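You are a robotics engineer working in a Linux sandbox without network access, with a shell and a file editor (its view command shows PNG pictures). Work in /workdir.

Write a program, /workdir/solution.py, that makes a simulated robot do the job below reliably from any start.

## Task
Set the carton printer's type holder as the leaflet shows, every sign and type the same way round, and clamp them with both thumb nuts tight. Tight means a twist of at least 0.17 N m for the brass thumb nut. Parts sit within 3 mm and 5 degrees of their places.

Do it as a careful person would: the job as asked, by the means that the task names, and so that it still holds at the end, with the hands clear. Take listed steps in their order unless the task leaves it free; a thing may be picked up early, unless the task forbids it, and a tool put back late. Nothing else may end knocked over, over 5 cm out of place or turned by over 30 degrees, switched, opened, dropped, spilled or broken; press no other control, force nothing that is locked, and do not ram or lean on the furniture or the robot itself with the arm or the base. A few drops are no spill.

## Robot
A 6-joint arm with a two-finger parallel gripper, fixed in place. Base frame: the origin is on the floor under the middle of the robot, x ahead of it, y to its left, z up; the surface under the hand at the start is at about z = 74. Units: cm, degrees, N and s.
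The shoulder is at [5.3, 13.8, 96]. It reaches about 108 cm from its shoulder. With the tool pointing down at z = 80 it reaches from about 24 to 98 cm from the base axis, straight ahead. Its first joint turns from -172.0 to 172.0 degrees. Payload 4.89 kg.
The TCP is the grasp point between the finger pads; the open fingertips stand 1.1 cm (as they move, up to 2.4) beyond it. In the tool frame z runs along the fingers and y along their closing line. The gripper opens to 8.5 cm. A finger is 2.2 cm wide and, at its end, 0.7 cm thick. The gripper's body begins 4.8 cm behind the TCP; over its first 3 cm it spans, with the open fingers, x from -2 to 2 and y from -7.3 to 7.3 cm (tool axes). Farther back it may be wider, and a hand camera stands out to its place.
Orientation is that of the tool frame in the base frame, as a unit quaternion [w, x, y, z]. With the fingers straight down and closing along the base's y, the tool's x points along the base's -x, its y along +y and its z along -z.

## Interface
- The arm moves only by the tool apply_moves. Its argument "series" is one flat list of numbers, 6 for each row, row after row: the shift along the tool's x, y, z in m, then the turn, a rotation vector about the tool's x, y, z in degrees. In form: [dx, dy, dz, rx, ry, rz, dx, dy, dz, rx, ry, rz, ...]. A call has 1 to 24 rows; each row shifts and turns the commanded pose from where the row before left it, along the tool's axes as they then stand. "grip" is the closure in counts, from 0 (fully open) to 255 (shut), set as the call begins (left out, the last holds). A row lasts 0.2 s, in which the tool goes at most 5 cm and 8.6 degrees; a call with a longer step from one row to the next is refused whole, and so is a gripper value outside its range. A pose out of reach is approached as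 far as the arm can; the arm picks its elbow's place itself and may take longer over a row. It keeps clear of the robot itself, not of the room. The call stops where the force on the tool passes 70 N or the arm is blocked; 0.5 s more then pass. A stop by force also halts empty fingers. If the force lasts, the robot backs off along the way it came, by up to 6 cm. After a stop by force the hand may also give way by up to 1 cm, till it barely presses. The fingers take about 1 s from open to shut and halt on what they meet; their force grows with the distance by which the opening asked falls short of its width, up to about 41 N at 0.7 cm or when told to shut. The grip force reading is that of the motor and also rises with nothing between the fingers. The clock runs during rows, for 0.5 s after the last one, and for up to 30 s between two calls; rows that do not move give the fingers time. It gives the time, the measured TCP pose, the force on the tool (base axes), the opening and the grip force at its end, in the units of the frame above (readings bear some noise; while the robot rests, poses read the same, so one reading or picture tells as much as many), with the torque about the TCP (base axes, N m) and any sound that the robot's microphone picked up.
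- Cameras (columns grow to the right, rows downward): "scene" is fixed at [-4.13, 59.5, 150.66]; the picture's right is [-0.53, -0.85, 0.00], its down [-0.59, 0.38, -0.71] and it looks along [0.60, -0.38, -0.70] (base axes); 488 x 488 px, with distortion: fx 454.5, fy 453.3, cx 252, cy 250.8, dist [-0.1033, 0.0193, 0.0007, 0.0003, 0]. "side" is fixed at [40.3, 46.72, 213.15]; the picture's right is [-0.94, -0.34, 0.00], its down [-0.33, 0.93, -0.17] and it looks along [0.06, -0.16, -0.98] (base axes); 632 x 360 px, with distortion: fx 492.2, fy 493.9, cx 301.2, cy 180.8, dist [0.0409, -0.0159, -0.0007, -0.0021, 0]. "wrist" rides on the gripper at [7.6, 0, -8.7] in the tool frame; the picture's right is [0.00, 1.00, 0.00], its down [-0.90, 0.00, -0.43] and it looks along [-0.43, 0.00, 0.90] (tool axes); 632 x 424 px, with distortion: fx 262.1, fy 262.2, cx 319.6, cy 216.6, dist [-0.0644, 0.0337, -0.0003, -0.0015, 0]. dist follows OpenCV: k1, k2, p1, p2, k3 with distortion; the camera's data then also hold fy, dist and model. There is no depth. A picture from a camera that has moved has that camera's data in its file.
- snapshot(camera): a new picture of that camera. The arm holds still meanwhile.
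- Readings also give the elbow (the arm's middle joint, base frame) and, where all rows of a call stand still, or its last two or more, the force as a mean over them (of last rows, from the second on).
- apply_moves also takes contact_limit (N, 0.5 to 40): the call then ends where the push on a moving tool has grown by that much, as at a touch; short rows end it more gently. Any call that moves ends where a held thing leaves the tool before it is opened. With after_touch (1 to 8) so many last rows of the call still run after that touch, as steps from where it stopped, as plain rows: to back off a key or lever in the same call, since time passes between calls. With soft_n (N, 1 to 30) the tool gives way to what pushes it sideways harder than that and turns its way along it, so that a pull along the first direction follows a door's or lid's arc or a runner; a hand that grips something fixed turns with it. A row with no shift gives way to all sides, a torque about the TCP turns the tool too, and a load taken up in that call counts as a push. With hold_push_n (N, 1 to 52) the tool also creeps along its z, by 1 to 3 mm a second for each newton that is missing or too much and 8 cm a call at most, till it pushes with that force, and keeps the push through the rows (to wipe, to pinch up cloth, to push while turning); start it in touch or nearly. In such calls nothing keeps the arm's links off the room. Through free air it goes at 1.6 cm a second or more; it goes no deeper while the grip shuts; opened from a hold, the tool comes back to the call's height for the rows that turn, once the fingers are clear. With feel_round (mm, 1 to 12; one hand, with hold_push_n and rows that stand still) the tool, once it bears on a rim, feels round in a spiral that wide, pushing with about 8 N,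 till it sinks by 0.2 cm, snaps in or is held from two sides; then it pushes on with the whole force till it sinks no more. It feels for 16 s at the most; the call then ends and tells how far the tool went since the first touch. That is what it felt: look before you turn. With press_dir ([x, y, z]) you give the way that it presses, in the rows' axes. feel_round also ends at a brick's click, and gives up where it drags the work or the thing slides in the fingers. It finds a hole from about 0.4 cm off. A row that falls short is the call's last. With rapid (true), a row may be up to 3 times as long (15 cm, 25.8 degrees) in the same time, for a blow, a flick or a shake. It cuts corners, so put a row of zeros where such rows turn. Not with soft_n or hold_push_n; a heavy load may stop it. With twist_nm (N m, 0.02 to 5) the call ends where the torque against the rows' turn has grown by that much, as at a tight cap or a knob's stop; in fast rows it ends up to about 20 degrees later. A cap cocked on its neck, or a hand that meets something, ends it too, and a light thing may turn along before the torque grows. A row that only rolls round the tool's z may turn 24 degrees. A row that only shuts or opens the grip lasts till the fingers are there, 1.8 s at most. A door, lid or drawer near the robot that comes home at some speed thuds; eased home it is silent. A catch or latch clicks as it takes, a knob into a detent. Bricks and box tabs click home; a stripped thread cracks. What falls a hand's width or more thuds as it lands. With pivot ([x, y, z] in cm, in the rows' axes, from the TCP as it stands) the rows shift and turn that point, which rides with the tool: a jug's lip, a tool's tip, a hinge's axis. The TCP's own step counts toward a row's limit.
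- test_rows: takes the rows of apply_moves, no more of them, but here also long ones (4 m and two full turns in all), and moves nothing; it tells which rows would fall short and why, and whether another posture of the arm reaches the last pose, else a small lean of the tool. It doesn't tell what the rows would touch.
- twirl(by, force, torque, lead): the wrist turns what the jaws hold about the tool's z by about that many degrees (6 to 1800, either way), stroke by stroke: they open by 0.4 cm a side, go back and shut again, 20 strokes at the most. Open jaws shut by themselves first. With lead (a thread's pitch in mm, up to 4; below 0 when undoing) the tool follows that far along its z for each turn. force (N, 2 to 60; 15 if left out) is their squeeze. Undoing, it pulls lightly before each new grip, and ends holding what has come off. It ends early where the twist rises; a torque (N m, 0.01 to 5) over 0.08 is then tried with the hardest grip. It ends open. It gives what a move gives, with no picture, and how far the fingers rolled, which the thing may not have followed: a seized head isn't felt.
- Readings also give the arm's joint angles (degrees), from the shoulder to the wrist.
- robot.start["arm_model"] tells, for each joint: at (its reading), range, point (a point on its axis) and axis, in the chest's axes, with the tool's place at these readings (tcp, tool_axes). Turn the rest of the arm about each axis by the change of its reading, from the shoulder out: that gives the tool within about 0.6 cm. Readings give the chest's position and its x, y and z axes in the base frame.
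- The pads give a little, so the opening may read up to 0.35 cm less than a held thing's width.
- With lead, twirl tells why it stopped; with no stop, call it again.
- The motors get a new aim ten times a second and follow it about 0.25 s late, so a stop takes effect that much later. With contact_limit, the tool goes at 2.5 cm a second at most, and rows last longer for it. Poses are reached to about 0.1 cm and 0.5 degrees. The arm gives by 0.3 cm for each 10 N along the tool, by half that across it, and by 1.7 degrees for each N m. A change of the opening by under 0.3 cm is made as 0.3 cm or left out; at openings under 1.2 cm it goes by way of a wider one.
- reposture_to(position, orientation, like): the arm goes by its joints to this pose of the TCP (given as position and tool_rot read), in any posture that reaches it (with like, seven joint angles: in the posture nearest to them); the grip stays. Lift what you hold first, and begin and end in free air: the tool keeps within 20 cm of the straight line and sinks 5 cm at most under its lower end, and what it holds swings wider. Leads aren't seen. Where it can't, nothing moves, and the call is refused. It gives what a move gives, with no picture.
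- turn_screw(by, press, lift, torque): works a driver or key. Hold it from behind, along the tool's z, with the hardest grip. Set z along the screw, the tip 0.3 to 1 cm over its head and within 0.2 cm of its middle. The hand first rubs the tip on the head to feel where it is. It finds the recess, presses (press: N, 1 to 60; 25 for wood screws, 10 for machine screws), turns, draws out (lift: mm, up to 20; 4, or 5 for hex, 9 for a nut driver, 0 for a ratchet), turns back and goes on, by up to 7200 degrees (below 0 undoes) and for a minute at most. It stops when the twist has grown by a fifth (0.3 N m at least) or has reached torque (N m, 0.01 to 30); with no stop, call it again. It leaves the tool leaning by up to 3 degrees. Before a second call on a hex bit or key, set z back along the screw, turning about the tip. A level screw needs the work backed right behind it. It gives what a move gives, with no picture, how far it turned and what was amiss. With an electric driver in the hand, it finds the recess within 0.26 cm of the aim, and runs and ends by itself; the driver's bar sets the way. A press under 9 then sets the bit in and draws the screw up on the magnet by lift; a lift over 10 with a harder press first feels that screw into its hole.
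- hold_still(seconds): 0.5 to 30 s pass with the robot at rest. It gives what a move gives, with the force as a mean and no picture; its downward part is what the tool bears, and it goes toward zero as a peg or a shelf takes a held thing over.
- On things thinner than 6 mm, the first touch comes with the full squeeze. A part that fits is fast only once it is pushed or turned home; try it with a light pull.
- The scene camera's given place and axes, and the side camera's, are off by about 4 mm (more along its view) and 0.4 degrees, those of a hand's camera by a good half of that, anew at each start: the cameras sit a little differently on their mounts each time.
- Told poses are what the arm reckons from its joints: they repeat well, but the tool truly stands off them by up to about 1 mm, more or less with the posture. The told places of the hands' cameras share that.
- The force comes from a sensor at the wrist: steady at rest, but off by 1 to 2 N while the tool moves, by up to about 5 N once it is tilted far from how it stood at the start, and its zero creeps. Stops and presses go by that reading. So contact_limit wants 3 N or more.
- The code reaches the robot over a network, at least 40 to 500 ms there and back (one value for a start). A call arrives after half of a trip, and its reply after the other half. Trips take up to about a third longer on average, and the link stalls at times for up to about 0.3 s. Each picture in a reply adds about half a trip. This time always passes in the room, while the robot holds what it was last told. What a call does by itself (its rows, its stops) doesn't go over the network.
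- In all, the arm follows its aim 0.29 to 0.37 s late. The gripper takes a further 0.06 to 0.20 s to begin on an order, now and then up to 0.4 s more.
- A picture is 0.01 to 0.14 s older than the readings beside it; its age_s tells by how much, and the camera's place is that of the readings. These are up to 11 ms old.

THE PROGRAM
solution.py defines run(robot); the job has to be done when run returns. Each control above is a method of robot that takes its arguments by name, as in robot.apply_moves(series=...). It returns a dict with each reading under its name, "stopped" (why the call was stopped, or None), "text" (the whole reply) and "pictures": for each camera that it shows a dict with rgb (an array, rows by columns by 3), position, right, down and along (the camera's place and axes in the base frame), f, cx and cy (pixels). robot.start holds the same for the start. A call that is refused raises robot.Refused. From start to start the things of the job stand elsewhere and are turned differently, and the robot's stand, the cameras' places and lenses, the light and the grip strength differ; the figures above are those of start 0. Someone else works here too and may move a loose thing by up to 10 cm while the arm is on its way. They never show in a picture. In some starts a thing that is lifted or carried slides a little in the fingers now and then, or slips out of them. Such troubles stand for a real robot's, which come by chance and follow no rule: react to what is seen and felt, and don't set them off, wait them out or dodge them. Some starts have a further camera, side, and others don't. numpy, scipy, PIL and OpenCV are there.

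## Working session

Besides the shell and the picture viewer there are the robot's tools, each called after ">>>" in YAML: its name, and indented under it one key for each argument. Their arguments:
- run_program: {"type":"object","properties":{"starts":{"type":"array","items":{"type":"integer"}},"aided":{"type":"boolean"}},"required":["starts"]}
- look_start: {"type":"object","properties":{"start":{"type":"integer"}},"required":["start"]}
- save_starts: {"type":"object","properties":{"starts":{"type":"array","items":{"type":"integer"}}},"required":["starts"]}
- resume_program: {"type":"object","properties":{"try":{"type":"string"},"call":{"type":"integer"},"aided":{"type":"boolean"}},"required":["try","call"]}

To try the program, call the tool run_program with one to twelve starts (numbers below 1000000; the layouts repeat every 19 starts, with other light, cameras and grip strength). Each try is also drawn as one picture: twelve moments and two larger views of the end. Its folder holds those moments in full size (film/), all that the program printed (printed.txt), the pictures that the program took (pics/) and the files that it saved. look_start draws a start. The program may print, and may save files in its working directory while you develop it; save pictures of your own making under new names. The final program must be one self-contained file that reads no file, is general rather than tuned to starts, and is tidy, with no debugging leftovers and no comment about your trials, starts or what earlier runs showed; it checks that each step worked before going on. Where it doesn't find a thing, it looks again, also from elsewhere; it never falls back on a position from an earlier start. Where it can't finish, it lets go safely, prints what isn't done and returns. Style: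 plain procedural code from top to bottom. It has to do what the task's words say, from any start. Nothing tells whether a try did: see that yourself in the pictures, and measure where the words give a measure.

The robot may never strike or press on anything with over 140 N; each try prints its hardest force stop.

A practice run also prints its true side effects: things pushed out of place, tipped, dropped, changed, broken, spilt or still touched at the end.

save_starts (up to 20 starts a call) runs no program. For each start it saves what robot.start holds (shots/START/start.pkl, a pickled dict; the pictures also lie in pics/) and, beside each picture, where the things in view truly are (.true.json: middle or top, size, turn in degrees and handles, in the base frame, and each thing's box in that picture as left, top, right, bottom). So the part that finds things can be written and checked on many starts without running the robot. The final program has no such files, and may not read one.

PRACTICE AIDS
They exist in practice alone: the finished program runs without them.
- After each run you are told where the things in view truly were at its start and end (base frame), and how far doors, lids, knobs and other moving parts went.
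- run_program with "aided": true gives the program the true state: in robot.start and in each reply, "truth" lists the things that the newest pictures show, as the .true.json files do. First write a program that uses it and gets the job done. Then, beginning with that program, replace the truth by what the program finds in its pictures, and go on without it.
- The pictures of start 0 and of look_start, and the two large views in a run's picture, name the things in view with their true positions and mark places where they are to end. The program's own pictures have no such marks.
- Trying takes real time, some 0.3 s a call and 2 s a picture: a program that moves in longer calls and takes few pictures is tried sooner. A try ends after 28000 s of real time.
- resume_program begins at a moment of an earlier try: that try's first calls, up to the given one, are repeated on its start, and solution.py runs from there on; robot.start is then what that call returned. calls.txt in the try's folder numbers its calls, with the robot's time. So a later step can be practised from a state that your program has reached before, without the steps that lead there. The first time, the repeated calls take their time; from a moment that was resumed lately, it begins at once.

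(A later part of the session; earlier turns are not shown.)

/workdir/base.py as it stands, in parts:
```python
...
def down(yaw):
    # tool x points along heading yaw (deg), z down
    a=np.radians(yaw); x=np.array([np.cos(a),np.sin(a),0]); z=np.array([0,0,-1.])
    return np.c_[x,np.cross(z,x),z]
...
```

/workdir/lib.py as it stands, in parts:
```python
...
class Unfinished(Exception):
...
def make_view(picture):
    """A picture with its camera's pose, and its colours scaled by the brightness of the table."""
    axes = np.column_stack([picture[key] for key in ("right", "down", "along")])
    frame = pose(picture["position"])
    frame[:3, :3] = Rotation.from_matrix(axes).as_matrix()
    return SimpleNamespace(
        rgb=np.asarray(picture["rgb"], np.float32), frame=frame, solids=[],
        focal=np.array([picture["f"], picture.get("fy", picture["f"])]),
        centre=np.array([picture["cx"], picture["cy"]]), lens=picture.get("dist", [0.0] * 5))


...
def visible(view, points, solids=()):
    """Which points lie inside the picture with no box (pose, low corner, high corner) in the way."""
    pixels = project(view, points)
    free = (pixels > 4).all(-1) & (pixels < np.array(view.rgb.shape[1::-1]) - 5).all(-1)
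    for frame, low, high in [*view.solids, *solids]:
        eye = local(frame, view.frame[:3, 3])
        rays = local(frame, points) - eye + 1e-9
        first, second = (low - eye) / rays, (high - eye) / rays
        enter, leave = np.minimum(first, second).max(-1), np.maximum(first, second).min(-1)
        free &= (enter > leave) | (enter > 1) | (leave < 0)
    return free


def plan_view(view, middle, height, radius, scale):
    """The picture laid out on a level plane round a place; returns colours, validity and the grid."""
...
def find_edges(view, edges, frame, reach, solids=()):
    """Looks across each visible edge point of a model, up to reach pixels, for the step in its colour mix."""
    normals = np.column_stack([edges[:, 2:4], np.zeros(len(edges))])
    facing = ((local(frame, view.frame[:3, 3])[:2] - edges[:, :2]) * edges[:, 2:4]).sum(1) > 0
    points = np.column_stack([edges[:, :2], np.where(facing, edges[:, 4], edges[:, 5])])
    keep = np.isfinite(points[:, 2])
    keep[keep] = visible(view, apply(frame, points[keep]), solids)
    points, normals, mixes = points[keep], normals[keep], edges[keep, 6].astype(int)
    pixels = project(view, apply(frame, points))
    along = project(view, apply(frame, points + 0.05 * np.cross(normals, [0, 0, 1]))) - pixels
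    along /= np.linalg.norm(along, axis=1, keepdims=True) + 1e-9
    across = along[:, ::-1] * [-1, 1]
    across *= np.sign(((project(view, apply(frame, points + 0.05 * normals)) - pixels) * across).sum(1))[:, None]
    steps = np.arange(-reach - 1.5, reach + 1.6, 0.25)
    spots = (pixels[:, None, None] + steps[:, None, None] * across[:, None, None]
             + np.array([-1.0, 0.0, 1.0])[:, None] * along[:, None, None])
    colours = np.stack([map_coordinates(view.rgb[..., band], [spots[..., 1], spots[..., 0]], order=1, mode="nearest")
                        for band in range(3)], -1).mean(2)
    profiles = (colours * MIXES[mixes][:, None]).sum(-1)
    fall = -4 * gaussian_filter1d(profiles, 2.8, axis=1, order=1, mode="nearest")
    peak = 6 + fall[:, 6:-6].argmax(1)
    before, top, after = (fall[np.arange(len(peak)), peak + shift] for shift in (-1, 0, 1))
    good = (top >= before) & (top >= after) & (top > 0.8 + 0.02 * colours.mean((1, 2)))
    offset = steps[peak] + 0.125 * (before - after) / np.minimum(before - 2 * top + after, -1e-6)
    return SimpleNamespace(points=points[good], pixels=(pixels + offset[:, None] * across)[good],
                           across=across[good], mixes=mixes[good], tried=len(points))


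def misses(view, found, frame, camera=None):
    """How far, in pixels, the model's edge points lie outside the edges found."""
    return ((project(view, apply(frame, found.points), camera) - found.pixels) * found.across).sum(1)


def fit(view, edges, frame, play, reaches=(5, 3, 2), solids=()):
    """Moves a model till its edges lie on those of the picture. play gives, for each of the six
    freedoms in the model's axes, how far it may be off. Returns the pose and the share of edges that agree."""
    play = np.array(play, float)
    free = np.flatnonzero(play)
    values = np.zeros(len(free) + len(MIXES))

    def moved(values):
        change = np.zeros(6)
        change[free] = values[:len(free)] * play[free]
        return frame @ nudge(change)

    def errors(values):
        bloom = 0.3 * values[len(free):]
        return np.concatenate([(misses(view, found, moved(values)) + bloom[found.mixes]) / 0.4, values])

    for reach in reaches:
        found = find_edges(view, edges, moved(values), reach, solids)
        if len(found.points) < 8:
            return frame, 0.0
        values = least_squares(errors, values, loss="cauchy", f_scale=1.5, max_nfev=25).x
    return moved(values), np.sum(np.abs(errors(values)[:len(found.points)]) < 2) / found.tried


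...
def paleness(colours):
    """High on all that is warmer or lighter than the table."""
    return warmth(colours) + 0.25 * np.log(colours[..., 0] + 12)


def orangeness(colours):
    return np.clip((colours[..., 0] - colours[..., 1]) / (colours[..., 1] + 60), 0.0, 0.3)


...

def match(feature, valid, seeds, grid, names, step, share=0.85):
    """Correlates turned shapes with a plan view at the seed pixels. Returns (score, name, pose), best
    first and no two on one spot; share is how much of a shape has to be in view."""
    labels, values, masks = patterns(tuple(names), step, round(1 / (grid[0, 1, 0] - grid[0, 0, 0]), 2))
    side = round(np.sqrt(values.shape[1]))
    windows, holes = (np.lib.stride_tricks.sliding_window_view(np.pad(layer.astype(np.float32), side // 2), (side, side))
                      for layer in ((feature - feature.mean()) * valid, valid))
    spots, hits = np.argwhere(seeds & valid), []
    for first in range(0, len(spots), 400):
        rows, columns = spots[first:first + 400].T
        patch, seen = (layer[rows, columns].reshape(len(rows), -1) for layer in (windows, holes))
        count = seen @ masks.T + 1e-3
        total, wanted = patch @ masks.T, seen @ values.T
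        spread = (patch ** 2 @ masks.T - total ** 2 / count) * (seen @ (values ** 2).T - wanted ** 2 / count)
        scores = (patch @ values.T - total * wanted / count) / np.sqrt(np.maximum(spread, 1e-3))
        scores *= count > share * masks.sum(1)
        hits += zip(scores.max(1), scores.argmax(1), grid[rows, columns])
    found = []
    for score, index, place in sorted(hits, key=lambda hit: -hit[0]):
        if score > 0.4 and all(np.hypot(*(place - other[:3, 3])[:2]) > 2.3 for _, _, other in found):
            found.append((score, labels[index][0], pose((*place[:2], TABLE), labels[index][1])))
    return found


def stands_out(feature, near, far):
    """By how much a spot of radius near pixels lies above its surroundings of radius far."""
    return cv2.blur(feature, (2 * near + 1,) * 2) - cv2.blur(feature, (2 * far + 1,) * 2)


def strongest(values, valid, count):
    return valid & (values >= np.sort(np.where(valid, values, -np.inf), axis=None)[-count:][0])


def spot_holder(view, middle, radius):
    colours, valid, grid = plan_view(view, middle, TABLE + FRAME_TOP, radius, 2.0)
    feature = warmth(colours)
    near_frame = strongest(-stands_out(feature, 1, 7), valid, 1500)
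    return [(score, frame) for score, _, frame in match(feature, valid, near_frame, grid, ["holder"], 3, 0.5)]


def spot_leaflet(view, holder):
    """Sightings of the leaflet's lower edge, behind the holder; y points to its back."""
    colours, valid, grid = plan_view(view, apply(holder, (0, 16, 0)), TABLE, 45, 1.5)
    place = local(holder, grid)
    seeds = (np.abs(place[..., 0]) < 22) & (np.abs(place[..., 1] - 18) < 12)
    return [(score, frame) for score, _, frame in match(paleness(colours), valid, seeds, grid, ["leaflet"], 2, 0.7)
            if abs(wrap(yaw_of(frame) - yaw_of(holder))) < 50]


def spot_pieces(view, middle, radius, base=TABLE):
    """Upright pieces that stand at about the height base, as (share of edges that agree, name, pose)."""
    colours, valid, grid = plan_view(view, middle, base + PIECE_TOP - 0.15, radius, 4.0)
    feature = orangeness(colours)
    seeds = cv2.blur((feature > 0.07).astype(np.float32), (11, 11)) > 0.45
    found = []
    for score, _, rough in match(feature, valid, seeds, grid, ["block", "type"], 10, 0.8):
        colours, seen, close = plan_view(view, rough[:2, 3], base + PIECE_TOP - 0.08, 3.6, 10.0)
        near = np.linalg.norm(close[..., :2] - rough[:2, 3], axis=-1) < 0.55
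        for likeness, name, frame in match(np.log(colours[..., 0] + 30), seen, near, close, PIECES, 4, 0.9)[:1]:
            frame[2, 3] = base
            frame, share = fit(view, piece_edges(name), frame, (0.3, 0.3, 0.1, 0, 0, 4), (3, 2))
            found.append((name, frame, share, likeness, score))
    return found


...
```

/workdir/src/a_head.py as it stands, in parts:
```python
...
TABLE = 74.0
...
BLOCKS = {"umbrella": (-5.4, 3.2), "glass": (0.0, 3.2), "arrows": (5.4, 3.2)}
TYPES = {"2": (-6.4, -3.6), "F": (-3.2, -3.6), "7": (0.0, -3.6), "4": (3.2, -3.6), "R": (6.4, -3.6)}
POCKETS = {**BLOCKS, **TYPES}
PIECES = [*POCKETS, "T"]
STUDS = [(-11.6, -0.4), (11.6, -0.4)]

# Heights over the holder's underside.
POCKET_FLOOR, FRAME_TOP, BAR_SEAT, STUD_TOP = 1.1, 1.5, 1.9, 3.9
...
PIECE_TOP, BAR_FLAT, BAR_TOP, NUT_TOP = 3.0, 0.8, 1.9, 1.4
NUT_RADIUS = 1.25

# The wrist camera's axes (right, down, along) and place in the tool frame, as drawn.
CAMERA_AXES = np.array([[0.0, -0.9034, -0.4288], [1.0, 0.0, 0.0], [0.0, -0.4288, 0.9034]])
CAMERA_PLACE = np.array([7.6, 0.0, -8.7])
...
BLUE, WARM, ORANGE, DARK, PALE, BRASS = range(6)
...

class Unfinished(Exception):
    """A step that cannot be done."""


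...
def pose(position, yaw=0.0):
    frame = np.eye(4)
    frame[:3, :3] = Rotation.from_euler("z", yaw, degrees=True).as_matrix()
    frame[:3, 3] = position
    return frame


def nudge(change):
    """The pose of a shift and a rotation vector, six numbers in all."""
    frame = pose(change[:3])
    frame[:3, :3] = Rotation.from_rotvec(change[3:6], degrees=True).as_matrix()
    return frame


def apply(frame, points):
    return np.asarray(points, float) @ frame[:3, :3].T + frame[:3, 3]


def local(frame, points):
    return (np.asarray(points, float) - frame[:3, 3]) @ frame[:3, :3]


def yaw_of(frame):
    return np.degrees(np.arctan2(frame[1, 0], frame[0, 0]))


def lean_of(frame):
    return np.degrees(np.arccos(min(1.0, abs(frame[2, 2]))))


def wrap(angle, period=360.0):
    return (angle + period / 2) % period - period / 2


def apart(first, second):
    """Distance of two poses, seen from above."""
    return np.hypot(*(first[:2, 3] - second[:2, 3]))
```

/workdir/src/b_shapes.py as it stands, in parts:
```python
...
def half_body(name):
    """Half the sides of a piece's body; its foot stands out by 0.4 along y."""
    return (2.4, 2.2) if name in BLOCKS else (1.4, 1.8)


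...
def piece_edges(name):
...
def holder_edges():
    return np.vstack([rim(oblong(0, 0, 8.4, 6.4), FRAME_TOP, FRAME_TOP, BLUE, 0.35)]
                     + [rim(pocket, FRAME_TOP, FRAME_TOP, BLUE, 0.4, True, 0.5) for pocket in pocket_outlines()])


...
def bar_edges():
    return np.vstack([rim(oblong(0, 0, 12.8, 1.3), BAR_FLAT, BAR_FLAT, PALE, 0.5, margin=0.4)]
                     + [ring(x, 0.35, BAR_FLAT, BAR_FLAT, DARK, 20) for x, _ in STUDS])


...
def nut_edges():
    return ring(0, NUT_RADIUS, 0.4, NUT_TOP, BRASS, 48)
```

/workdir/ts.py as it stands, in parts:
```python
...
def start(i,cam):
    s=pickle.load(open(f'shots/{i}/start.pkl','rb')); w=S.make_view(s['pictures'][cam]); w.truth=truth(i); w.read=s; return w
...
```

```bash
cd /workdir && python - <<'E'
s=open('src/a_head.py').read()
s=s.replace('''NUT_RADIUS = 1.25
''','''NUT_RADIUS = 1.23

CRUISE = TABLE + 4.7  # the lowest point of hand and load travels at this height or above
HOVER = TABLE + 10.0  # height of the TCP for a close look
TWIST = 0.32          # N m for the nuts, well over the 0.17 that count as tight
TRIES = 6
''').replace('''STUDS = [(-11.6, -0.4), (11.6, -0.4)]
''','''NUTS = ["one nut", "other nut"]
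STUDS = [(-11.6, -0.4), (11.6, -0.4)]
''').replace('''class Unfinished(Exception):
    """A step that cannot be done."""
''','''class Setback(Exception):
    """An attempt has failed; the step can be tried again."""


class Unfinished(Exception):
    """A step cannot be done."""
''').replace('''def wrap(angle''','''def at_height(frame, height):
    return pose((0, 0, height - frame[2, 3])) @ frame


def wrap(angle''')
open('src/a_head.py','w').write(s)

s=open('src/b_shapes.py').read()
s+='''def boxes_of(name, frame):
    """The room that a thing takes, as boxes of pose, low corner and high corner."""
    if name == "leaflet":
        return [(frame @ nudge((0, 0, 0, -26, 0, 0)), (-23.5, -0.5, -10), (23.5, 15, 31))]
    if name == "holder":
        blocks = [(0, 0, 13.5, 6.8, POCKET_FLOOR), (0, 0, 8.4, 6.4, FRAME_TOP)] + [(*stud, 0.6, 0.6, STUD_TOP) for stud in STUDS]
    elif name == "bar":
        blocks = [(0, 0, 12.8, 1.3, BAR_FLAT), (0, 0, 7.0, 0.3, BAR_TOP)]
    elif name in NUTS:
        blocks = [(0, 0, 1.15, 1.15, NUT_TOP)]
    else:
        x, y = half_body(name)
        blocks = [(0, 0, x, y, PIECE_TOP), (0, 0, x, y + 0.4, 0.8)]
    return [(frame, (x - half_x, y - half_y, 0), (x + half_x, y + half_y, top)) for x, y, half_x, half_y, top in blocks]


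def fingertips(gap):
    """How far the fingertips stand beyond the TCP."""
    return np.interp(gap, [2.2, 3.6, 4.8, 5.5, 6.5, 7.5, 8.5], [2.38, 2.28, 2.09, 1.98, 1.73, 1.42, 1.05])


def hand_boxes(tool, gap):
    """Pads, their backs, knuckles, palm and, last of all, the camera."""
    tip, half = fingertips(gap), gap / 2
    side = [(1.1, half, half + 0.7, tip - 3.8, tip), (0.8, half, half + 1.35, tip - 4.3, tip - 0.6),
            (1.9, half, min(half + 4.5, 7.3), -8.0, tip - 4.2)]
    boxes = [(tool, (-x, min(sign * a, sign * b), back), (x, max(sign * a, sign * b), front))
             for x, a, b, back, front in side for sign in (-1, 1)]
    return boxes + [(tool, (-3.8, -4, -16), (3.8, 4, -5.6)), (tool, (4, -3.5, -13), (10.5, 3.5, -7))]


def undersides(boxes):
    """Points spread over the lower faces of level boxes."""
    unit = np.stack(np.meshgrid(np.linspace(0, 1, 6), np.linspace(0, 1, 4), [0.0]), -1).reshape(-1, 3)
    return np.vstack([apply(frame, low + (unit + (0, 0, frame[2, 2] < 0)) * np.subtract(high, low))
                      for frame, low, high in boxes])


def clearance(points, boxes):
    """The least distance from the points to the boxes, below zero inside one."""
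    gaps = [np.maximum(low - local(frame, points), local(frame, points) - high).max(1).min() for frame, low, high in boxes]
    return min(gaps, default=99.0)


'''
open('src/b_shapes.py','w').write(s)

s=open('src/c_vision.py').read()
s=s.replace('''    """A picture with its camera's pose, and its colours scaled by the brightness of the table."""
''','''    """A picture with its camera's pose and lens, and the boxes that are known to block the view."""
''')
s=s.replace('''                           across=across[good], mixes=mixes[good], tried=len(points))''','''                           across=across[good], mixes=mixes[good], tried=mixes)''')
s=s.replace('''Returns the pose and the share of edges that agree."""''','''Returns the pose and the share of edges that agree,
    of the dark ones if the model has any."""''')
s=s.replace('''    return moved(values), np.sum(np.abs(errors(values)[:len(found.points)]) < 2) / found.tried
''','''    telling = DARK if DARK in edges[:, 6] else edges[0, 6]
    agree = found.mixes[np.abs(errors(values)[:len(found.points)]) < 2.2]
    return moved(values), np.sum(agree == telling) / max(np.sum(found.tried == telling), 12)
''')
s=s.replace('''        first, second = (low - eye) / rays, (high - eye) / rays''','''        first, second = (low - eye) / rays, (high - eye) / rays''')
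open('src/c_vision.py','w').write(s)

s=open('src/d_spot.py').read()
a=s.index('def spot_pieces')
s=s[:a]+'''def spot_pieces(view, middle, radius, base):
    """The pieces that stand at about the height base, by name."""
    colours, valid, grid = plan_view(view, middle, base + PIECE_TOP - 0.15, radius, 4.0)
    feature = orangeness(colours)
    seeds = cv2.blur((feature > 0.07).astype(np.float32), (11, 11)) > 0.45
    found = []
    for _, _, rough in match(feature, valid, seeds, grid, ["block", "type"], 10, 0.6, 0.8):
        colours, seen, close = plan_view(view, rough[:2, 3], base + PIECE_TOP - 0.08, 3.6, 10.0)
        near = np.linalg.norm(close[..., :2] - rough[:2, 3], axis=-1) < 0.55
        for score, name, frame in match(np.log(colours[..., 0] + 30), seen, near, close, PIECES, 4, 0.66, 0.9)[:1]:
            frame, share = fit(view, piece_edges(name), at_height(frame, base), (0.3, 0.3, 0, 0, 0, 4), (3, 2))
            if share > 0.6:
                found.append((score * share, name, frame))
    return {name: frame for _, name, frame in sorted(found, key=lambda sighting: sighting[0])}


def spot_bar(view, middle, radius, base):
    colours, valid, grid = plan_view(view, middle, base + BAR_FLAT, radius, 2.5)
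    feature = paleness(colours)
    ridge = strongest(stands_out(feature, 2, 6), valid, 2500)
    for _, _, frame in match(feature, valid, ridge, grid, ["bar"], 2, 0.75, 0.5)[:3]:
        frame, share = fit(view, bar_edges(), at_height(frame, base), (0.4, 0.4, 0, 0, 0, 2), (6, 3, 2))
        if share > 0.4:
            return {"bar": frame}
    return {}


def spot_nuts(view, middle, radius, base):
    colours, valid, grid = plan_view(view, middle, base + 1.0, radius, 6.0)
    feature = paleness(colours)
    fits = [fit(view, nut_edges(), at_height(frame, base), (0.3, 0.3, 0, 0, 0, 0), (4, 2))
            for _, _, frame in match(feature, valid, stands_out(feature, 5, 13) > 0.15, grid, ["nut"], 360, 0.78, 0.85)]
    return [frame for frame, share in fits if share > 0.5]


'''
s=s.replace('def match(feature, valid, seeds, grid, names, step, share=0.85):','def match(feature, valid, seeds, grid, names, step, least, share):')
s=s.replace('if score > 0.4 and all','if score > least and all')
s=s.replace('''Returns (score, name, pose), best
    first and no two on one spot; share is''','''Returns (score, name, pose) for
    scores over least, best first and no two on one spot; share is''')
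s=s.replace('''    return [(score, frame) for score, _, frame in match(feature, valid, near_frame, grid, ["holder"], 3, 0.5)]''','''    return [frame for _, _, frame in match(feature, valid, near_frame, grid, ["holder"], 3, 0.55, 0.5)]''')
s=s.replace('''    return [(score, frame) for score, _, frame in match(paleness(colours), valid, seeds, grid, ["leaflet"], 2, 0.7)''','''    return [frame for _, _, frame in match(paleness(colours), valid, seeds, grid, ["leaflet"], 2, 0.8, 0.7)''')
open('src/d_spot.py','w').write(s)
E
cat > src/e_arm.py <<'E'
# ---------------------------------------------------------------- moving the arm

def tool_pose(position, heading, tilt=0.0):
    """The fingers point down and the camera's side faces the heading; at a tilt of 25 the camera looks straight down."""
    return pose(position, heading) @ nudge((0, 0, 0, 180, 0, 0)) @ nudge((0, 0, 0, 0, tilt, 0))


def told_pose(reply):
    frame = pose(reply["position"])
    frame[:3, :3] = Rotation.from_quat(np.roll(reply["tool_rot"], -1)).as_matrix()
    return frame


def winding(job, tool):
    """The heading of the tool, counted so that no turn passes the last joint's stop, and the degrees left to that stop."""
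    x, y = tool[:2, 3] - job.base
    stop = np.degrees(np.arctan2(y, x) - np.arcsin(min(1.0, 13.5 / np.hypot(x, y))))
    turn = (yaw_of(tool) - stop) % 360
    return stop + turn, min(turn, 360 - turn) - 5


def between(job, start, end, step=4.0):
    """Poses that lead straight from start to end, one row apart."""
    first, last = winding(job, start)[0], winding(job, end)[0]
    lean = pose((0, 0, 0), -first)[:3, :3] @ start[:3, :3]
    swing = Rotation.from_matrix(lean.T @ pose((0, 0, 0), -last)[:3, :3] @ end[:3, :3]).as_rotvec(degrees=True)
    shift = end[:3, 3] - start[:3, 3]
    count = int(max(np.linalg.norm(shift) / step, np.hypot(last - first, np.linalg.norm(swing)) / 8.0)) + 1
    poses = []
    for part in np.arange(1, count + 1) / count:
        frame = pose(start[:3, 3] + part * shift, first + part * (last - first))
        frame[:3, :3] = frame[:3, :3] @ lean @ Rotation.from_rotvec(part * swing, degrees=True).as_matrix()
        poses.append(frame)
    return poses


def command(job, control, **arguments):
    """Calls one of the robot's controls, and keeps track of the tool and of what it holds."""
    reply = getattr(job.robot, control)(**arguments)
    job.tool, job.gap = told_pose(reply), reply["finger_gap"]
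    error = np.linalg.inv(job.aim) @ job.tool
    turn = Rotation.from_matrix(error[:3, :3]).as_rotvec(degrees=True)
    if reply["stopped"] or np.abs(error[:3, 3]).max() > 0.1 or np.abs(turn).max() > 0.5:
        job.aim = job.tool
    if job.held and (job.gap < job.held.width - 0.4 or "left the tool" in (reply["stopped"] or "")):
        name, job.held = job.held.name, None
        job.lost = job.tool[:2, 3]
        raise Setback(f"{name} slipped out of the fingers")
    return reply


def move(job, waypoints, step=4.0, **options):
    """Goes through the waypoints; returns why the arm stopped early, or None."""
    poses = [job.aim]
    for waypoint in waypoints:
        if not np.allclose(waypoint, poses[-1], atol=0.003):
            poses += between(job, poses[-1], waypoint, step) + [waypoint]
    for first in range(0, len(poses) - 1, 24):
        rows, previous = [], job.aim
        for frame in poses[first + 1:first + 25]:
            change = np.linalg.inv(previous) @ frame
            rows += [*(change[:3, 3] / 100), *Rotation.from_matrix(change[:3, :3]).as_rotvec(degrees=True)]
            previous = frame
        job.aim = previous
        stopped = command(job, "apply_moves", series=[float(value) for value in rows], **options)["stopped"]
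        if stopped:
            return stopped
        if np.linalg.norm(job.tool[:3, 3] - previous[:3, 3]) > 0.4:
            return "the pose is out of reach"
    return None


def lower(job, height, step, limit):
    """Goes straight down to a height of the TCP; returns True if it met something on the way."""
    return move(job, [at_height(job.aim, height)], step, contact_limit=limit) is not None


def set_fingers(job, gap):
    command(job, "apply_moves", series=[0.0] * 6, grip=int(np.clip(round(255 * (1 - gap / 8.5)), 0, 255)))


def load_boxes(job, tool):
    return boxes_of(job.held.name, tool @ job.held.offset) if job.held else []


def cruising(job, tool):
    """The pose, raised as far as it takes for hand and load to pass over everything but the leaflet."""
    lowest = undersides(hand_boxes(tool, 0.0) + load_boxes(job, tool))[:, 2].min()
    return at_height(tool, tool[2, 3] + max(0.0, CRUISE - lowest))


def travel(job, target):
    """Rises, crosses to the target, round the leaflet if need be, and sinks to it."""
    leaflet = job.things.get("leaflet")
    ends = [cruising(job, job.aim), cruising(job, target)]
    routes = [ends]
    if leaflet is not None:
        for distance in (8, 14, 20):
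            pulled = [pose(-leaflet[:3, 1] * max(0.0, local(leaflet, end[:3, 3])[1] + distance)) @ end for end in ends]
            routes.append([ends[0], *pulled, ends[1]])

    def room(route):
        tools = [tool for start, end in zip(route, route[1:]) for tool in between(job, start, end)]
        points = np.vstack([undersides(hand_boxes(tool, job.gap) + load_boxes(job, tool)) for tool in tools])
        return min(1.5, clearance(points, boxes_of("leaflet", leaflet)))

    stopped = move(job, [*(max(routes, key=room) if len(routes) > 1 else ends), target])
    if stopped:
        raise Setback(f"the arm was stopped on its way: {stopped}")


def rise(job):
    move(job, [cruising(job, job.aim)])


E
cat > src/f_look.py <<'E'
# ---------------------------------------------------------------- looking round

def look(job):
    """A picture of the wrist camera, placed by the tool's pose and the camera's mount."""
    view = make_view(job.robot.snapshot(camera="wrist")["pictures"]["wrist"])
    view.tool = pose(job.tool[:3, 3])
    view.tool[:3, :3] = view.frame[:3, :3] @ drawn_mount()[:3, :3].T
    view.frame = view.tool @ job.mount
    view.solids = hand_boxes(view.tool, job.gap)[:-1]
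    if "leaflet" in job.things:
        view.solids += boxes_of("leaflet", job.things["leaflet"])
    return view


def drawn_mount():
    frame = pose(CAMERA_PLACE)
    frame[:3, :3] = Rotation.from_matrix(CAMERA_AXES).as_matrix()
    return frame


def look_down(job, place, height, heading):
    """A picture from a height above a place on the table, or None where the arm can't get there."""
    for turn in (0, 60, -60):
        tool = tool_pose((0, 0, 0), heading + turn, 10)
        tool[:3, 3] = (*place[:2], TABLE + height) - tool[:3, :3] @ CAMERA_PLACE
        if winding(job, tool)[1] > 15 and 28 < np.hypot(*(tool[:2, 3] - job.base)) < 88:
            try:
                travel(job, tool)
                return look(job)
            except Setback as setback:
                print(setback)
    return None


def find_holder(job):
    """Places the holder, and the leaflet behind it, well enough for a close look."""
    scene = make_view(job.robot.start["pictures"]["scene"])
    sightings = spot_holder(scene, (58, 10), 60)
    move(job, [at_height(job.aim, max(job.aim[2, 3], TABLE + 33))])
    for place in [sighting[:2, 3] for sighting in sightings[:1]] + [(60, 30), (60, 0), (60, -30), (40, 50)]:
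        view = look_down(job, place, 41, yaw_of(sightings[0]) - 90 if sightings else 180)
        for frame in spot_holder(view, place, 35)[:1] if view else []:
            holder, share = fit(view, holder_edges(), frame, (0.4, 0.4, 0.2, 0, 0, 2), (4, 3, 2))
            if share > 0.5:
                job.things["holder"] = holder
                leaflets = spot_leaflet(view, holder)
                if not leaflets and sightings:
                    leaflets = [holder @ np.linalg.inv(sightings[0]) @ edge for edge in spot_leaflet(scene, sightings[0])]
                job.things["leaflet"] = leaflets[0] if leaflets else holder @ pose((0, 10, 0))
                return
    raise Unfinished("the type holder was not found")


def calibrate(job):
    """Finds how the camera sits on the hand, and the holder's exact pose, from pictures taken from three sides."""
    holder, sightings = job.things["holder"], []
    for turn in (180, 270, 0):
        tool = tool_pose((0, 0, 0), yaw_of(holder) + turn)
        tool[:3, 3] = apply(holder, (0, 0, 12.5)) - 3 * tool[:3, 0]
        if winding(job, tool)[1] > 15:
            travel(job, tool)
            view = look(job)
            frame, share = fit(view, holder_edges(), holder, (0.4, 0.4, 0.3, 0.5, 0.5, 1), (7, 4, 2))
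            if share > 0.5:
                sightings.append((view, find_edges(view, holder_edges(), frame, 2)))
    if len(sightings) < 2:
        find_holder(job)
        raise Setback("the holder was not where it had been seen")

    def placed(values):
        return holder @ pose((*values[6:8], 0), values[8])

    def errors(values):
        mount = drawn_mount() @ nudge(values[:6])
        return np.concatenate([misses(view, found, placed(values), view.tool @ mount) + values[9]
                               for view, found in sightings] + [2 * values[:6]])

    values = least_squares(errors, np.zeros(10), loss="soft_l1", f_scale=0.3).x
    job.mount, job.things["holder"] = drawn_mount() @ nudge(values[:6]), placed(values)


def take_stock(job, view, middle, radius, base=TABLE):
    """Notes where the loose things in a picture lie, and returns their names."""
    seen = {**spot_pieces(view, middle, radius, base), **spot_bar(view, middle, radius, base)}
    nuts = [nut for nut in spot_nuts(view, middle, radius, base)
            if all(apart(nut, job.things[name]) > 3 for name in NUTS if name in job.done)]
    for nut in nuts[:2]:
        names = [name for name in NUTS if name not in job.done and name not in seen]
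        if names:
            seen[min(names, key=lambda name: apart(nut, job.things[name]) if name in job.things else 3.0)] = nut
    seen = {name: frame for name, frame in seen.items() if name not in job.done}
    job.things.update(seen)
    return set(seen)


def survey(job, names, wide=False):
    """Looks over the table from above until the named things are known."""
    places = [(22, 4), (22, -18), (-22, -18), (-22, 4)]
    if wide:
        places += [(-45, 15), (-45, -15), (0, -28), (0, 3), (45, -15), (45, 15)]
    holder = job.things["holder"]
    for x, y in places:
        if all(name in job.things for name in names):
            return
        place = apply(holder, (x, y, 0))
        view = look_down(job, place, 39, yaw_of(holder) - 90)
        if view:
            take_stock(job, view, place, 36)


def search(job, names):
    """Looks for things that aren't where they were: first round the last place, then all over the table."""
    for height, turn in ((27, 0), (33, 120)) if job.lost is not None else ():
        view = look_down(job, job.lost, height, yaw_of(job.aim) + turn)
        for base in (0, FRAME_TOP, PIECE_TOP + 0.6) if view else ():
            take_stock(job, view, job.lost, 26, TABLE + base)
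            if any(name in job.things for name in names):
                return
    for name in names:
        survey(job, [name], wide=True)
        if name in job.things:
            return
    raise Unfinished(f"not found: {', '.join(names)}")


def follow_holder(job, view):
    """The holder's pose as this picture shows it."""
    holder = job.things["holder"]
    solids = load_boxes(job, view.tool) + [box for name in job.done for box in boxes_of(name, job.things[name])]
    frame, share = fit(view, holder_edges(), holder, (0.07, 0.07, 0, 0, 0, 0.15), (4, 2), solids)
    return frame if share > 0.4 else None


E
cat > src/g_handle.py <<'E'
# ---------------------------------------------------------------- picking up and putting down

def obstacles(job, but):
    return [box for name, frame in job.things.items() if name != but for box in boxes_of(name, frame)]


def ways_to_grip(name):
    """Grips as (turn, width, shift along x, height of the fingertips, spare opening, drawback)."""
    if name in NUTS:
        return [(turn, 2 * NUT_RADIUS, 0.0, height, spare, 0.5 * (height - 0.4) + 0.1 * (1.6 - spare))
                for turn in range(0, 360, 20) for height in (0.4, 0.7) for spare in (1.6, 0.8)]
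    if name == "bar":
        return [(turn, 0.6, shift, BAR_FLAT + 0.2, spare, 0.1 * (1.6 - spare))
                for turn, shift in ((0, 2.0), (180, -2.0)) for spare in (1.6, 0.9)]
    x, y = half_body(name)
    return [(turn, 2 * x if turn % 180 else 2 * y, shift, height, spare,
             0.2 * abs(shift) + 0.3 * (height - 1.2) + 0.2 * (1.6 - spare) + (0.5 if turn % 180 else 0.0))
            for turn in (0, 180, 90, 270) for shift in ((0.0,) if turn % 180 else (0.0, -0.4 * x, 0.4 * x))
            for height in (1.2, 1.8) for spare in (1.6, 0.8)]


def best_grip(job, names):
    """Of all grips on the named things, the one with room for the hand and the shortest way."""
    grips = []
    for name in names:
        frame = job.things[name]
        near = [box for box in obstacles(job, name) if clearance(frame[None, :3, 3], [box]) < 16]
        for turn, width, shift, height, spare, drawback in ways_to_grip(name):
            tool = tool_pose(apply(frame, (shift, 0, height)) + (0, 0, fingertips(width)), yaw_of(frame) + turn)
            heading, left = winding(job, tool)
            if left > 12:
                room = clearance(undersides(hand_boxes(tool, width + spare)), near)
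                way = 0.002 * apart(tool, job.aim) + 0.0004 * abs(heading - winding(job, job.aim)[0])
                grips.append(SimpleNamespace(name=name, tool=tool, width=width, opening=width + spare, turn=turn,
                                             score=min(room, 0.6) - drawback - way))
    return max(grips, key=lambda grip: grip.score)


def approach(job, names):
    """Hovers over one of the named things till a fresh picture confirms the grip on it."""
    fresh = set()
    for _ in range(8):
        if not any(name in job.things for name in names):
            search(job, names)
            fresh = set()
        grip = best_grip(job, [name for name in names if name in job.things])
        if grip.name in fresh and apart(grip.tool, job.aim) < 3 and abs(wrap(yaw_of(grip.tool) - yaw_of(job.aim))) < 25:
            return grip
        if abs(job.gap - grip.opening) > 0.3:
            set_fingers(job, grip.opening)
        frame = job.things[grip.name]
        travel(job, at_height(grip.tool, HOVER + frame[2, 3] - TABLE))
        fresh = take_stock(job, look(job), grip.tool[:2, 3], 14, frame[2, 3])
        if grip.name not in fresh:
            print(f"{grip.name} is not where it was")
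            job.lost = job.things.pop(grip.name)[:2, 3]
    raise Setback("no steady sight of the next part")


def pick(job, names):
    grip = approach(job, names)
    if abs(job.gap - grip.opening) > 0.3:
        set_fingers(job, grip.opening)
    travel(job, cruising(job, grip.tool))
    if lower(job, grip.tool[2, 3], 0.5, 6) and job.tool[2, 3] > grip.tool[2, 3] + 0.15:
        raise Setback(f"the fingers met something on their way down to {grip.name}")
    set_fingers(job, 0.0)
    if abs(job.gap - grip.width) > 0.3:
        set_fingers(job, max(grip.opening, job.gap + 0.8))
        raise Setback(f"the fingers did not close on {grip.name} as they should")
    frame = job.things.pop(grip.name)
    seat = np.linalg.inv(job.tool) @ frame
    square = tool_pose(job.tool[:3, 3], yaw_of(frame) + grip.turn)
    offset = np.linalg.inv(square) @ frame
    offset[:3, 3] = seat[0, 3], 0.0, seat[2, 3]
    job.held = SimpleNamespace(name=grip.name, width=job.gap, offset=offset, turn=grip.turn)
    job.lost = frame[:2, 3]
    rise(job)


def measure_load(job, view):
    """Finds how the held thing sits between the fingers; it may have slid."""
    name = job.held.name
    if name in NUTS:
        edges, play = nut_edges(), (0.4, 0.4, 0, 0, 0, 0)
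    elif name == "bar":
        edges, play = bar_edges(), (0.5, 0.05, 0, 0, 0, 0.15)
    else:
        edges, play = piece_edges(name), (0.4, 0.05, 0.3, 0, 0.7, 0.3)
    best = (None, 0.0)
    for slide in (0, -0.3, 0.3, -0.6, 0.6, -1.0, 1.0):
        sighting = fit(view, edges, view.tool @ pose((slide, 0, 0)) @ job.held.offset, play, (6, 3, 2))
        best = max(best, sighting, key=lambda pair: pair[1])
        if best[1] > 0.75:
            break
    if best[1] < 0.5:
        raise Setback(f"{name} does not sit square in the fingers")
    job.held.offset = np.linalg.inv(view.tool) @ best[0]


def let_go(job, spare):
    held, job.held = job.held, None
    job.things[held.name] = job.tool @ held.offset
    set_fingers(job, held.width + spare)
    rise(job)


def set_aside(job):
    """Puts the held thing down on a free part of the table."""
    holder, held = job.things["holder"], job.held
    boxes, heading = obstacles(job, held.name), yaw_of(holder) + 180
    spots = [tool_pose(apply(holder, (x, y, 3)), heading) for x in range(-27, 28, 3) for y in range(-21, 4, 3)]

    def merit(tool):
        points = undersides(hand_boxes(tool, 7.0)[:4] + load_boxes(job, tool)) * (1, 1, 0) + (0, 0, TABLE - 3)
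        return min(3.0, clearance(points, [(frame, (*low[:2], -20), high) for frame, low, high in boxes])) - 0.01 * apart(tool, job.aim)

    travel(job, cruising(job, max(spots, key=merit)))
    lower(job, TABLE + 2.0, 0.3, 5)
    let_go(job, 1.2)
    job.things[held.name] = pose((*job.things[held.name][:2, 3], TABLE), yaw_of(job.things[held.name]))


def line_up(job, place, height, turn):
    """Brings the held thing over a place in the holder, its underside at a height, by pictures that show both."""
    holder = job.things["holder"]

    def aim(level):
        return holder @ pose((*place, level), turn) @ np.linalg.inv(job.held.offset)

    travel(job, cruising(job, aim(height)))
    for _ in range(4):
        view = look(job)
        measure_load(job, view)
        holder = follow_holder(job, view)
        if holder is None:
            raise Setback("the holder is not where it was")
        error = np.linalg.inv(view.tool) @ aim(height)
        if np.abs(error[:2, 3]).max() < 0.08 and abs(error[2, 3]) < 0.25 and abs(yaw_of(error)) < 0.6:
            return
        job.aim = view.tool
        move(job, [at_height(aim(height), max(job.aim[2, 3], aim(height)[2, 3]))])
        if lower(job, aim(height)[2, 3], 0.5, 5):
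            return


def underside_height(job):
    return (job.tool @ job.held.offset)[2, 3] - TABLE


def lower_load(job, height, step, limit):
    """Lowers the held thing till its underside is at a height over the table or it meets something."""
    lower(job, job.tool[2, 3] + height - underside_height(job), step, limit)


def feel_in(job, push):
    command(job, "apply_moves", series=[0.0] * 24, hold_push_n=push, feel_round=3)
    job.aim = job.tool


E
cat > src/h_job.py <<'E'
# ---------------------------------------------------------------- the steps of the leaflet

def in_pocket(job, name, view):
    """Whether the picture shows the piece flat in its pocket, the right way round."""
    pocket = job.things["holder"] @ pose((*POCKETS[name], POCKET_FLOOR))
    frame, share = fit(view, piece_edges(name), pocket, (0.3, 0.3, 0, 0, 0, 3), (4, 2))
    return share > 0.6 and apart(frame, pocket) < 0.25 and abs(wrap(yaw_of(frame) - yaw_of(pocket))) < 4


def set_piece(job, names):
    """Sets one more of the named pieces into its pocket."""
    pick(job, [name for name in names if name not in job.done])
    name = job.held.name
    if job.held.turn % 180:
        raise Setback(f"{name} was hemmed in and has to be taken again from a free place")
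    line_up(job, POCKETS[name], FRAME_TOP + 0.4, 0)
    lower_load(job, POCKET_FLOOR - 0.3, 0.1, 5)
    if underside_height(job) > POCKET_FLOOR + 0.18:
        feel_in(job, 10)
    let_go(job, 0.8)
    move(job, [at_height(job.aim, HOVER + 1)])
    if not in_pocket(job, name, look(job)):
        raise Setback(f"{name} has not gone home in its pocket")
    job.done.add(name)


def check_pockets(job):
    """Looks at all pockets from above and strikes off what does not sit in its own."""
    holder = job.things["holder"]
    view = look_down(job, holder[:2, 3], 26, yaw_of(holder) - 90)
    for name in POCKETS:
        if name in job.done and not in_pocket(job, name, view):
            print(f"{name} is no longer in its pocket")
            job.done.remove(name)


def top_height(job, place, expected):
    """Feels with shut fingers how high something stands over the table at a place in the holder."""
    holder = job.things["holder"]
    rise(job)
    set_fingers(job, 0.0)
    turn = min((0, 180), key=lambda turn: abs(wrap(yaw_of(holder) + turn - yaw_of(job.aim))))
    travel(job, cruising(job, tool_pose(apply(holder, (*place, 0)), yaw_of(holder) + turn)))
    lower(job, TABLE + expected - 0.4 + fingertips(0), 0.1, 8)
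    height = job.tool[2, 3] - fingertips(0) - TABLE
    rise(job)
    return height


def set_bar(job):
    pick(job, ["bar"])
    measure_load(job, look(job))
    middle = np.mean(STUDS, axis=0)
    turned = wrap(yaw_of(job.tool @ job.held.offset) - yaw_of(job.things["holder"]))
    line_up(job, middle, STUD_TOP + 0.5, 180 * (abs(turned) > 90))
    lower_load(job, BAR_SEAT + 0.6, 0.12, 6)
    if underside_height(job) > BAR_SEAT + 1.0:
        feel_in(job, 10)
    if underside_height(job) > BAR_SEAT + 1.0:
        raise Setback("the bar has not gone on to the studs")
    let_go(job, 0.7)
    if abs(top_height(job, middle, BAR_SEAT + BAR_TOP) - BAR_SEAT - BAR_TOP) > 0.22:
        raise Setback("the bar does not lie flat on the pieces' feet")
    job.things["bar"] = job.things["holder"] @ pose((*middle, BAR_SEAT))
    job.done.add("bar")


def set_nut(job, stud):
    pick(job, [name for name in NUTS if name not in job.done])
    name, holder = job.held.name, job.things["holder"]
    heading = yaw_of(holder) + 180 * (stud[0] > 0)
    job.held.offset = np.linalg.inv(tool_pose((0, 0, 0), 0)) @ pose(job.held.offset[:3, 3] * (1, -1, -1))
    line_up(job, stud, STUD_TOP + 0.4, heading - yaw_of(holder))
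    lower_load(job, STUD_TOP - 0.6, 0.1, 5)
    feel_in(job, 8)
    if underside_height(job) > STUD_TOP - 0.25:
        raise Setback("the nut has not found the stud")
    job.held = None
    for _ in range(5):
        if command(job, "twirl", by=1800, lead=1.0, torque=TWIST)["stopped"]:
            break
    job.aim = job.tool
    rise(job)
    job.things[name] = holder @ pose((*stud, BAR_SEAT + BAR_FLAT))
    job.done.add(name)


def recover(job):
    """Gets the hand empty and clear of everything."""
    for _ in range(2):
        try:
            rise(job)
            if job.held:
                set_aside(job)
            return
        except Setback as setback:
            print(setback)


def persist(job, step, *arguments):
    for _ in range(TRIES):
        try:
            return step(job, *arguments)
        except Setback as setback:
            print(setback)
            recover(job)
    raise Unfinished(f"{step.__name__.replace('_', ' ')} failed {TRIES} times")


def do_job(job):
    find_holder(job)
    persist(job, calibrate)
    survey(job, [*PIECES, "bar", *NUTS])
    for _ in range(TRIES):
        for names in (BLOCKS, TYPES):
            while not job.done.issuperset(names):
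                persist(job, set_piece, names)
        check_pockets(job)
        if job.done.issuperset(POCKETS):
            break
    else:
        raise Unfinished("the pieces do not stay in their pockets")
    persist(job, set_bar)
    for stud in STUDS:
        persist(job, set_nut, stud)
    check_pockets(job)


def run(robot):
    tool = told_pose(robot.start)
    job = SimpleNamespace(robot=robot, tool=tool, aim=tool, gap=robot.start["finger_gap"], mount=drawn_mount(),
                          base=np.array(robot.start["arm_model"]["point"][0][:2]),
                          things={}, done=set(), held=None, lost=None)
    try:
        do_job(job)
    except (Unfinished, robot.Refused) as reason:
        print(f"Giving up: {reason}")
        recover(job)
    undone = [name for name in [*POCKETS, "bar", *NUTS] if name not in job.done]
    print(f"Not done: {', '.join(undone)}" if undone else "The holder is set and clamped.")
E
cat > src/z_dev.py <<'E'


# ======== DEV ONLY
import pickle as _pk, time as _time
np.set_printoptions(suppress=True, precision=2, linewidth=200)
_log = []; _state = SimpleNamespace(clock=0.0, truth={}, t0=_time.time())
_NM = {'umbrella': 'umbrella block', 'glass': 'glass block', 'arrows': 'arrows block', '2': 'figure two type', 'F': 'letter ef type', '7': 'figure seven type', '4': 'figure four type', 'R': 'letter ar type', 'T': 'letter tee type', 'bar': 'clamp bar', 'holder': 'type holder', 'one nut': 'brass thumb nut', 'other nut': 'brass thumb nut'}
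class _Rec:
    def __init__(s, robot): s._r = robot; s.start = robot.start; s.Refused = robot.Refused; s.n = 0; s._save('start', {}, robot.start)
    def _save(s, k, a, r):
        with open('log.pkl', 'ab') as f: _pk.dump((k, a, r), f)
    def __getattr__(s, k):
        def f(**a):
            r = getattr(s._r, k)(**a); s.n += 1; s._save(k, a, r)
            if r.get('truth'): _state.truth = r['truth']
            if k == 'snapshot': print('   #%d snap' % s.n)
            else:
                _state.clock = r['clock']; t = told_pose(r)
                print('   #%d %.0fs %s %s -> %s h%.1f gap %.2f F%s %s' % (s.n, r['clock'], k[:5], {x: (len(y) // 6 if x == 'series' else y) for x, y in a.items()}, t[:3, 3], yaw_of(t), r['finger_gap'], r['wrist_force'], (r['stopped'] or '')[:70]), r.get('fingers rolled', ''))
            return r
        return f
def _pp(f): return 'None' if f is None else '%s y%.1f l%.1f' % (f[:3, 3], yaw_of(f), lean_of(f))
def _true(name):
    return [(t['centre'], t['yaw'], t['tilt']) for t in _state.truth if t['name'] == _NM.get(name)]
def _wrap(name, show):
    g = globals()[name]
    def f(*a, **k):
        r = g(*a, **k); print(' ' + name, show(r, *a)); return r
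    f.__name__ = name; globals()[name] = f
_lastfit = [0]
_fit0 = fit
def fit(*a, **k):
    r = _fit0(*a, **k); _lastfit[:] = [r[1], r[0]]; return r
_wrap('calibrate', lambda r, j: '%s %s %s leaflet %s' % (j.mount[:3, 3], Rotation.from_matrix((np.linalg.inv(drawn_mount()) @ j.mount)[:3, :3]).as_rotvec(degrees=True), _pp(j.things['holder']), _pp(np.linalg.inv(j.things['holder']) @ j.things['leaflet'])))
_wrap('take_stock', lambda r, j, *a: '; '.join('%s %s' % (n, _pp(j.things[n])) for n in r))
_wrap('approach', lambda g, j, *a: '%s turn %d open %.1f score %.2f %s true %s' % (g.name, g.turn, g.opening, g.score, _pp(j.things[g.name]), _true(g.name)))
_wrap('measure_load', lambda r, j, v: '%s q%.2f true %s' % (_pp(j.held.offset), _lastfit[0], _true(j.held.name)))
_wrap('follow_holder', lambda r, j, v: '%s q%.2f' % (_pp(None if r is None else np.linalg.inv(j.things['holder']) @ r), _lastfit[0]))
_wrap('underside_height', lambda r, j: '%.2f' % r)
_wrap('top_height', lambda r, *a: '%.2f' % r)
_wrap('in_pocket', lambda r, j, n, v: '%s %s %s q%.2f true %s' % (n, r, _pp(np.linalg.inv(j.things['holder'] @ pose((*POCKETS[n], POCKET_FLOOR))) @ _lastfit[1]), _lastfit[0], _true(n)))
_run0 = run
def run(robot):
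    _run0(_Rec(robot)); print('real time %.0f' % (_time.time() - _state.t0))
E
cat > build.sh <<'E'
#!/bin/bash
cd /workdir
cat src/a_head.py src/b_shapes.py src/c_vision.py src/d_spot.py src/e_arm.py src/f_look.py src/g_handle.py src/h_job.py > lib.py
cp lib.py solution.py
if [ "$1" != final ]; then cat src/z_dev.py >> solution.py; fi
python -c "import solution" 
E
chmod +x build.sh; ./build.sh; python -m pyflakes lib.py 2>/dev/null | head; wc -l lib.py
```

```text
1042 lib.py
```

```bash
cd /workdir && python - <<'E'
s=open('src/f_look.py').read()
s=s.replace('''                leaflets = spot_leaflet(view, holder)
                if not leaflets and sightings:
                    leaflets = [holder @ np.linalg.inv(sightings[0]) @ edge for edge in spot_leaflet(scene, sightings[0])]
''','''                leaflets = [holder @ np.linalg.inv(rough) @ edge for rough in sightings[:1]
                            for edge in spot_leaflet(scene, rough)] or spot_leaflet(view, holder)
''')
open('src/f_look.py','w').write(s)
E
./build.sh
```

```text
(no output)
```

>>> run_program:
  starts: [0]
  aided: true

```text
start 0: the program ran to its end; ended at 509 s after 275 calls; force stops 0; side effects: none; picture: runs/013_start0/film.png
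truly, at the start (base frame, cm): type holder middle [58.4, 29.2, 76.0], turned -57.0 degrees; arrows block middle [28.5, 38.6, 75.5], turned -85.0 degrees; glass block middle [29.8, 27.7, 75.5], turned 136.0 degrees; umbrella block middle [41.5, 57.9, 75.5], turned 48.0 degrees; letter ar type middle [74.8, 11.4, 75.5], turned -156.0 degrees; figure four type middle [72.4, -3.7, 75.5], turned -102.0 degrees; figure seven type middle [82.5, 12.7, 75.5], turned 61.0 degrees; letter ef type middle [43.6, 42.2, 75.5], turned 106.0 degrees; figure two type middle [49.3, 5.5, 75.5], turned -78.0 degrees; clamp bar middle [45.4, 21.9, 74.9], turned -51.0 degrees; brass thumb nut middle [45.3, 10.4, 74.7], turned 98.0 degrees; brass thumb nut middle [42.9, 15.5, 74.7], turned -102.0 degrees; letter tee type middle [59.4, 2.8, 75.5], turned -45.0 degrees; leaflet middle [73.8, 51.3, 87.3], turned -51.0 degrees
truly, at the end (base frame, cm): type holder middle [58.4, 29.3, 76.0], turned -57.0 degrees; arrows block middle [64.1, 26.5, 76.6], turned -57.0 degrees; glass block middle [61.2, 31.0, 76.6], turned -57.0 degrees; umbrella block middle [58.2, 35.6, 76.6], turned -57.0 degrees; letter ar type middle [58.8, 21.9, 76.6], turned -58.0 degrees; figure four type middle [57.2, 24.5, 76.8], turned -57.0 degrees; figure seven type middle [55.4, 27.4, 76.6], turned -57.0 degrees; letter ef type middle [53.6, 30.0, 76.6], turned -57.0 degrees; figure two type middle [52.0, 32.7, 76.6], turned -57.0 degrees; clamp bar middle [45.4, 21.9, 74.9], turned -51.0 degrees; brass thumb nut middle [45.3, 10.4, 74.7], turned 98.0 degrees; brass thumb nut middle [42.9, 15.5, 74.7], turned -102.0 degrees; letter tee type middle [59.4, 2.8, 75.5], turned -45.0 degrees; leaflet middle [73.8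, 51.3, 87.3], turned -51.0 degrees
5.16 F[-0.9, 0.6, 0.1]  
   #256 484s apply {'series': 6, 'contact_limit': 6} -> [57.32 24.41 78.67] h121.7 gap 5.16 F[-0.3, 0.2, 0.0]  
   #257 486s apply {'series': 1, 'grip': 255} -> [57.32 24.41 78.69] h121.7 gap 3.60 F[-0.2, 0.2, 0.4]  
   #258 487s apply {'series': 2} -> [57.27 24.39 82.29] h121.7 gap 3.60 F[-0.8, 0.0, -0.5]  
   #259 488s apply {'series': 2} -> [57.12 24.83 82.25] h122.6 gap 3.60 F[-0.3, -0.3, -0.3]  
   #260 snap
 measure_load [ 0.14 -0.02  3.87] y-179.7 l7.4 q0.94 true [([57.0, 24.9, 80.4], -58.0, 11)]
 follow_holder [-0.03  0.07  0.  ] y-0.1 l0.0 q0.77
   #261 490s apply {'series': 2} -> [56.99 24.96 82.25] h122.5 gap 3.60 F[0.0, 0.8, -0.9]  
   #262 493s apply {'series': 7, 'contact_limit': 5} -> [56.98 24.96 79.47] h122.5 gap 3.60 F[-0.1, 0.5, -0.2]  
   #263 snap
 measure_load [-0.06 -0.03  4.06] y-179.8 l6.5 q0.96 true [([57.0, 24.9, 77.6], -58.0, 4)]
 follow_holder [0.06 0.04 0.  ] y-0.0 l0.0 q0.88
   #264 495s apply {'series': 2} -> [56.97 25.06 79.67] h123.0 gap 3.60 F[0.6, -1.9, -0.4]  
   #265 snap
 measure_load [-0.29 -0.04  4.26] y-179.8 l5.1 q0.92 true [([57.0, 25.0, 77.8], -57.0, 4)]
 follow_holder [0.06 0.04 0.  ] y0.0 l0.0 q0.86
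   #266 497s apply {'series': 2} -> [56.95 25.15 80.01] h122.8 gap 3.60 F[3.5, -6.9, 2.7]  
   #267 499s apply {'series': 2, 'contact_limit': 5} -> [57.02 25.13 79.82] h122.8 gap 3.60 F[3.7, -8.1, 3.1]  
   #268 snap
 measure_load [-0.34 -0.04  4.3 ] y-179.8 l4.9 q0.88 true [([57.0, 25.1, 78.0], -57.0, 6)]
 follow_holder [0.04 0.05 0.  ] y0.0 l0.0 q0.73
   #269 501s apply {'series': 2} -> [56.98 25.18 79.95] h122.8 gap 3.60 F[7.3, -10.9, 5.2]  
   #270 502s apply {'series': 2, 'contact_limit': 5} -> [56.97 25.18 79.94] h122.8 gap 3.60 F[6.9, -11.1, 5.0]  
 underside_height 1.68
   #271 504s apply {'series': 10, 'contact_limit': 5} -> [57.02 25.03 79.48] h122.8 gap 3.60 F[0.9, -1.7, 0.0] stopped in row 7: the force on the tool changed by as much as was aske 
 underside_height 1.23
   #272 506s apply {'series': 1, 'grip': 123} -> [56.94 25.11 79.5 ] h122.8 gap 4.47 F[-0.7, 0.5, -0.1]  
   #273 507s apply {'series': 2} -> [56.99 25.09 81.17] h122.8 gap 4.47 F[-0.7, 0.4, -0.6]  
   #274 509s apply {'series': 2} -> [56.99 25.1  84.96] h122.8 gap 4.47 F[-0.1, 0.3, -0.3]  
   #275 snap
 in_pocket 4 False [ 0.13 -0.03  0.  ] y0.6 l0.0 q0.18 true [([57.2, 24.5, 76.8], -57.0, 10)]
4 has not gone home in its pocket
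Giving up: set piece failed 6 times
Not done: 4, bar, one nut, other nut
real time 706
```

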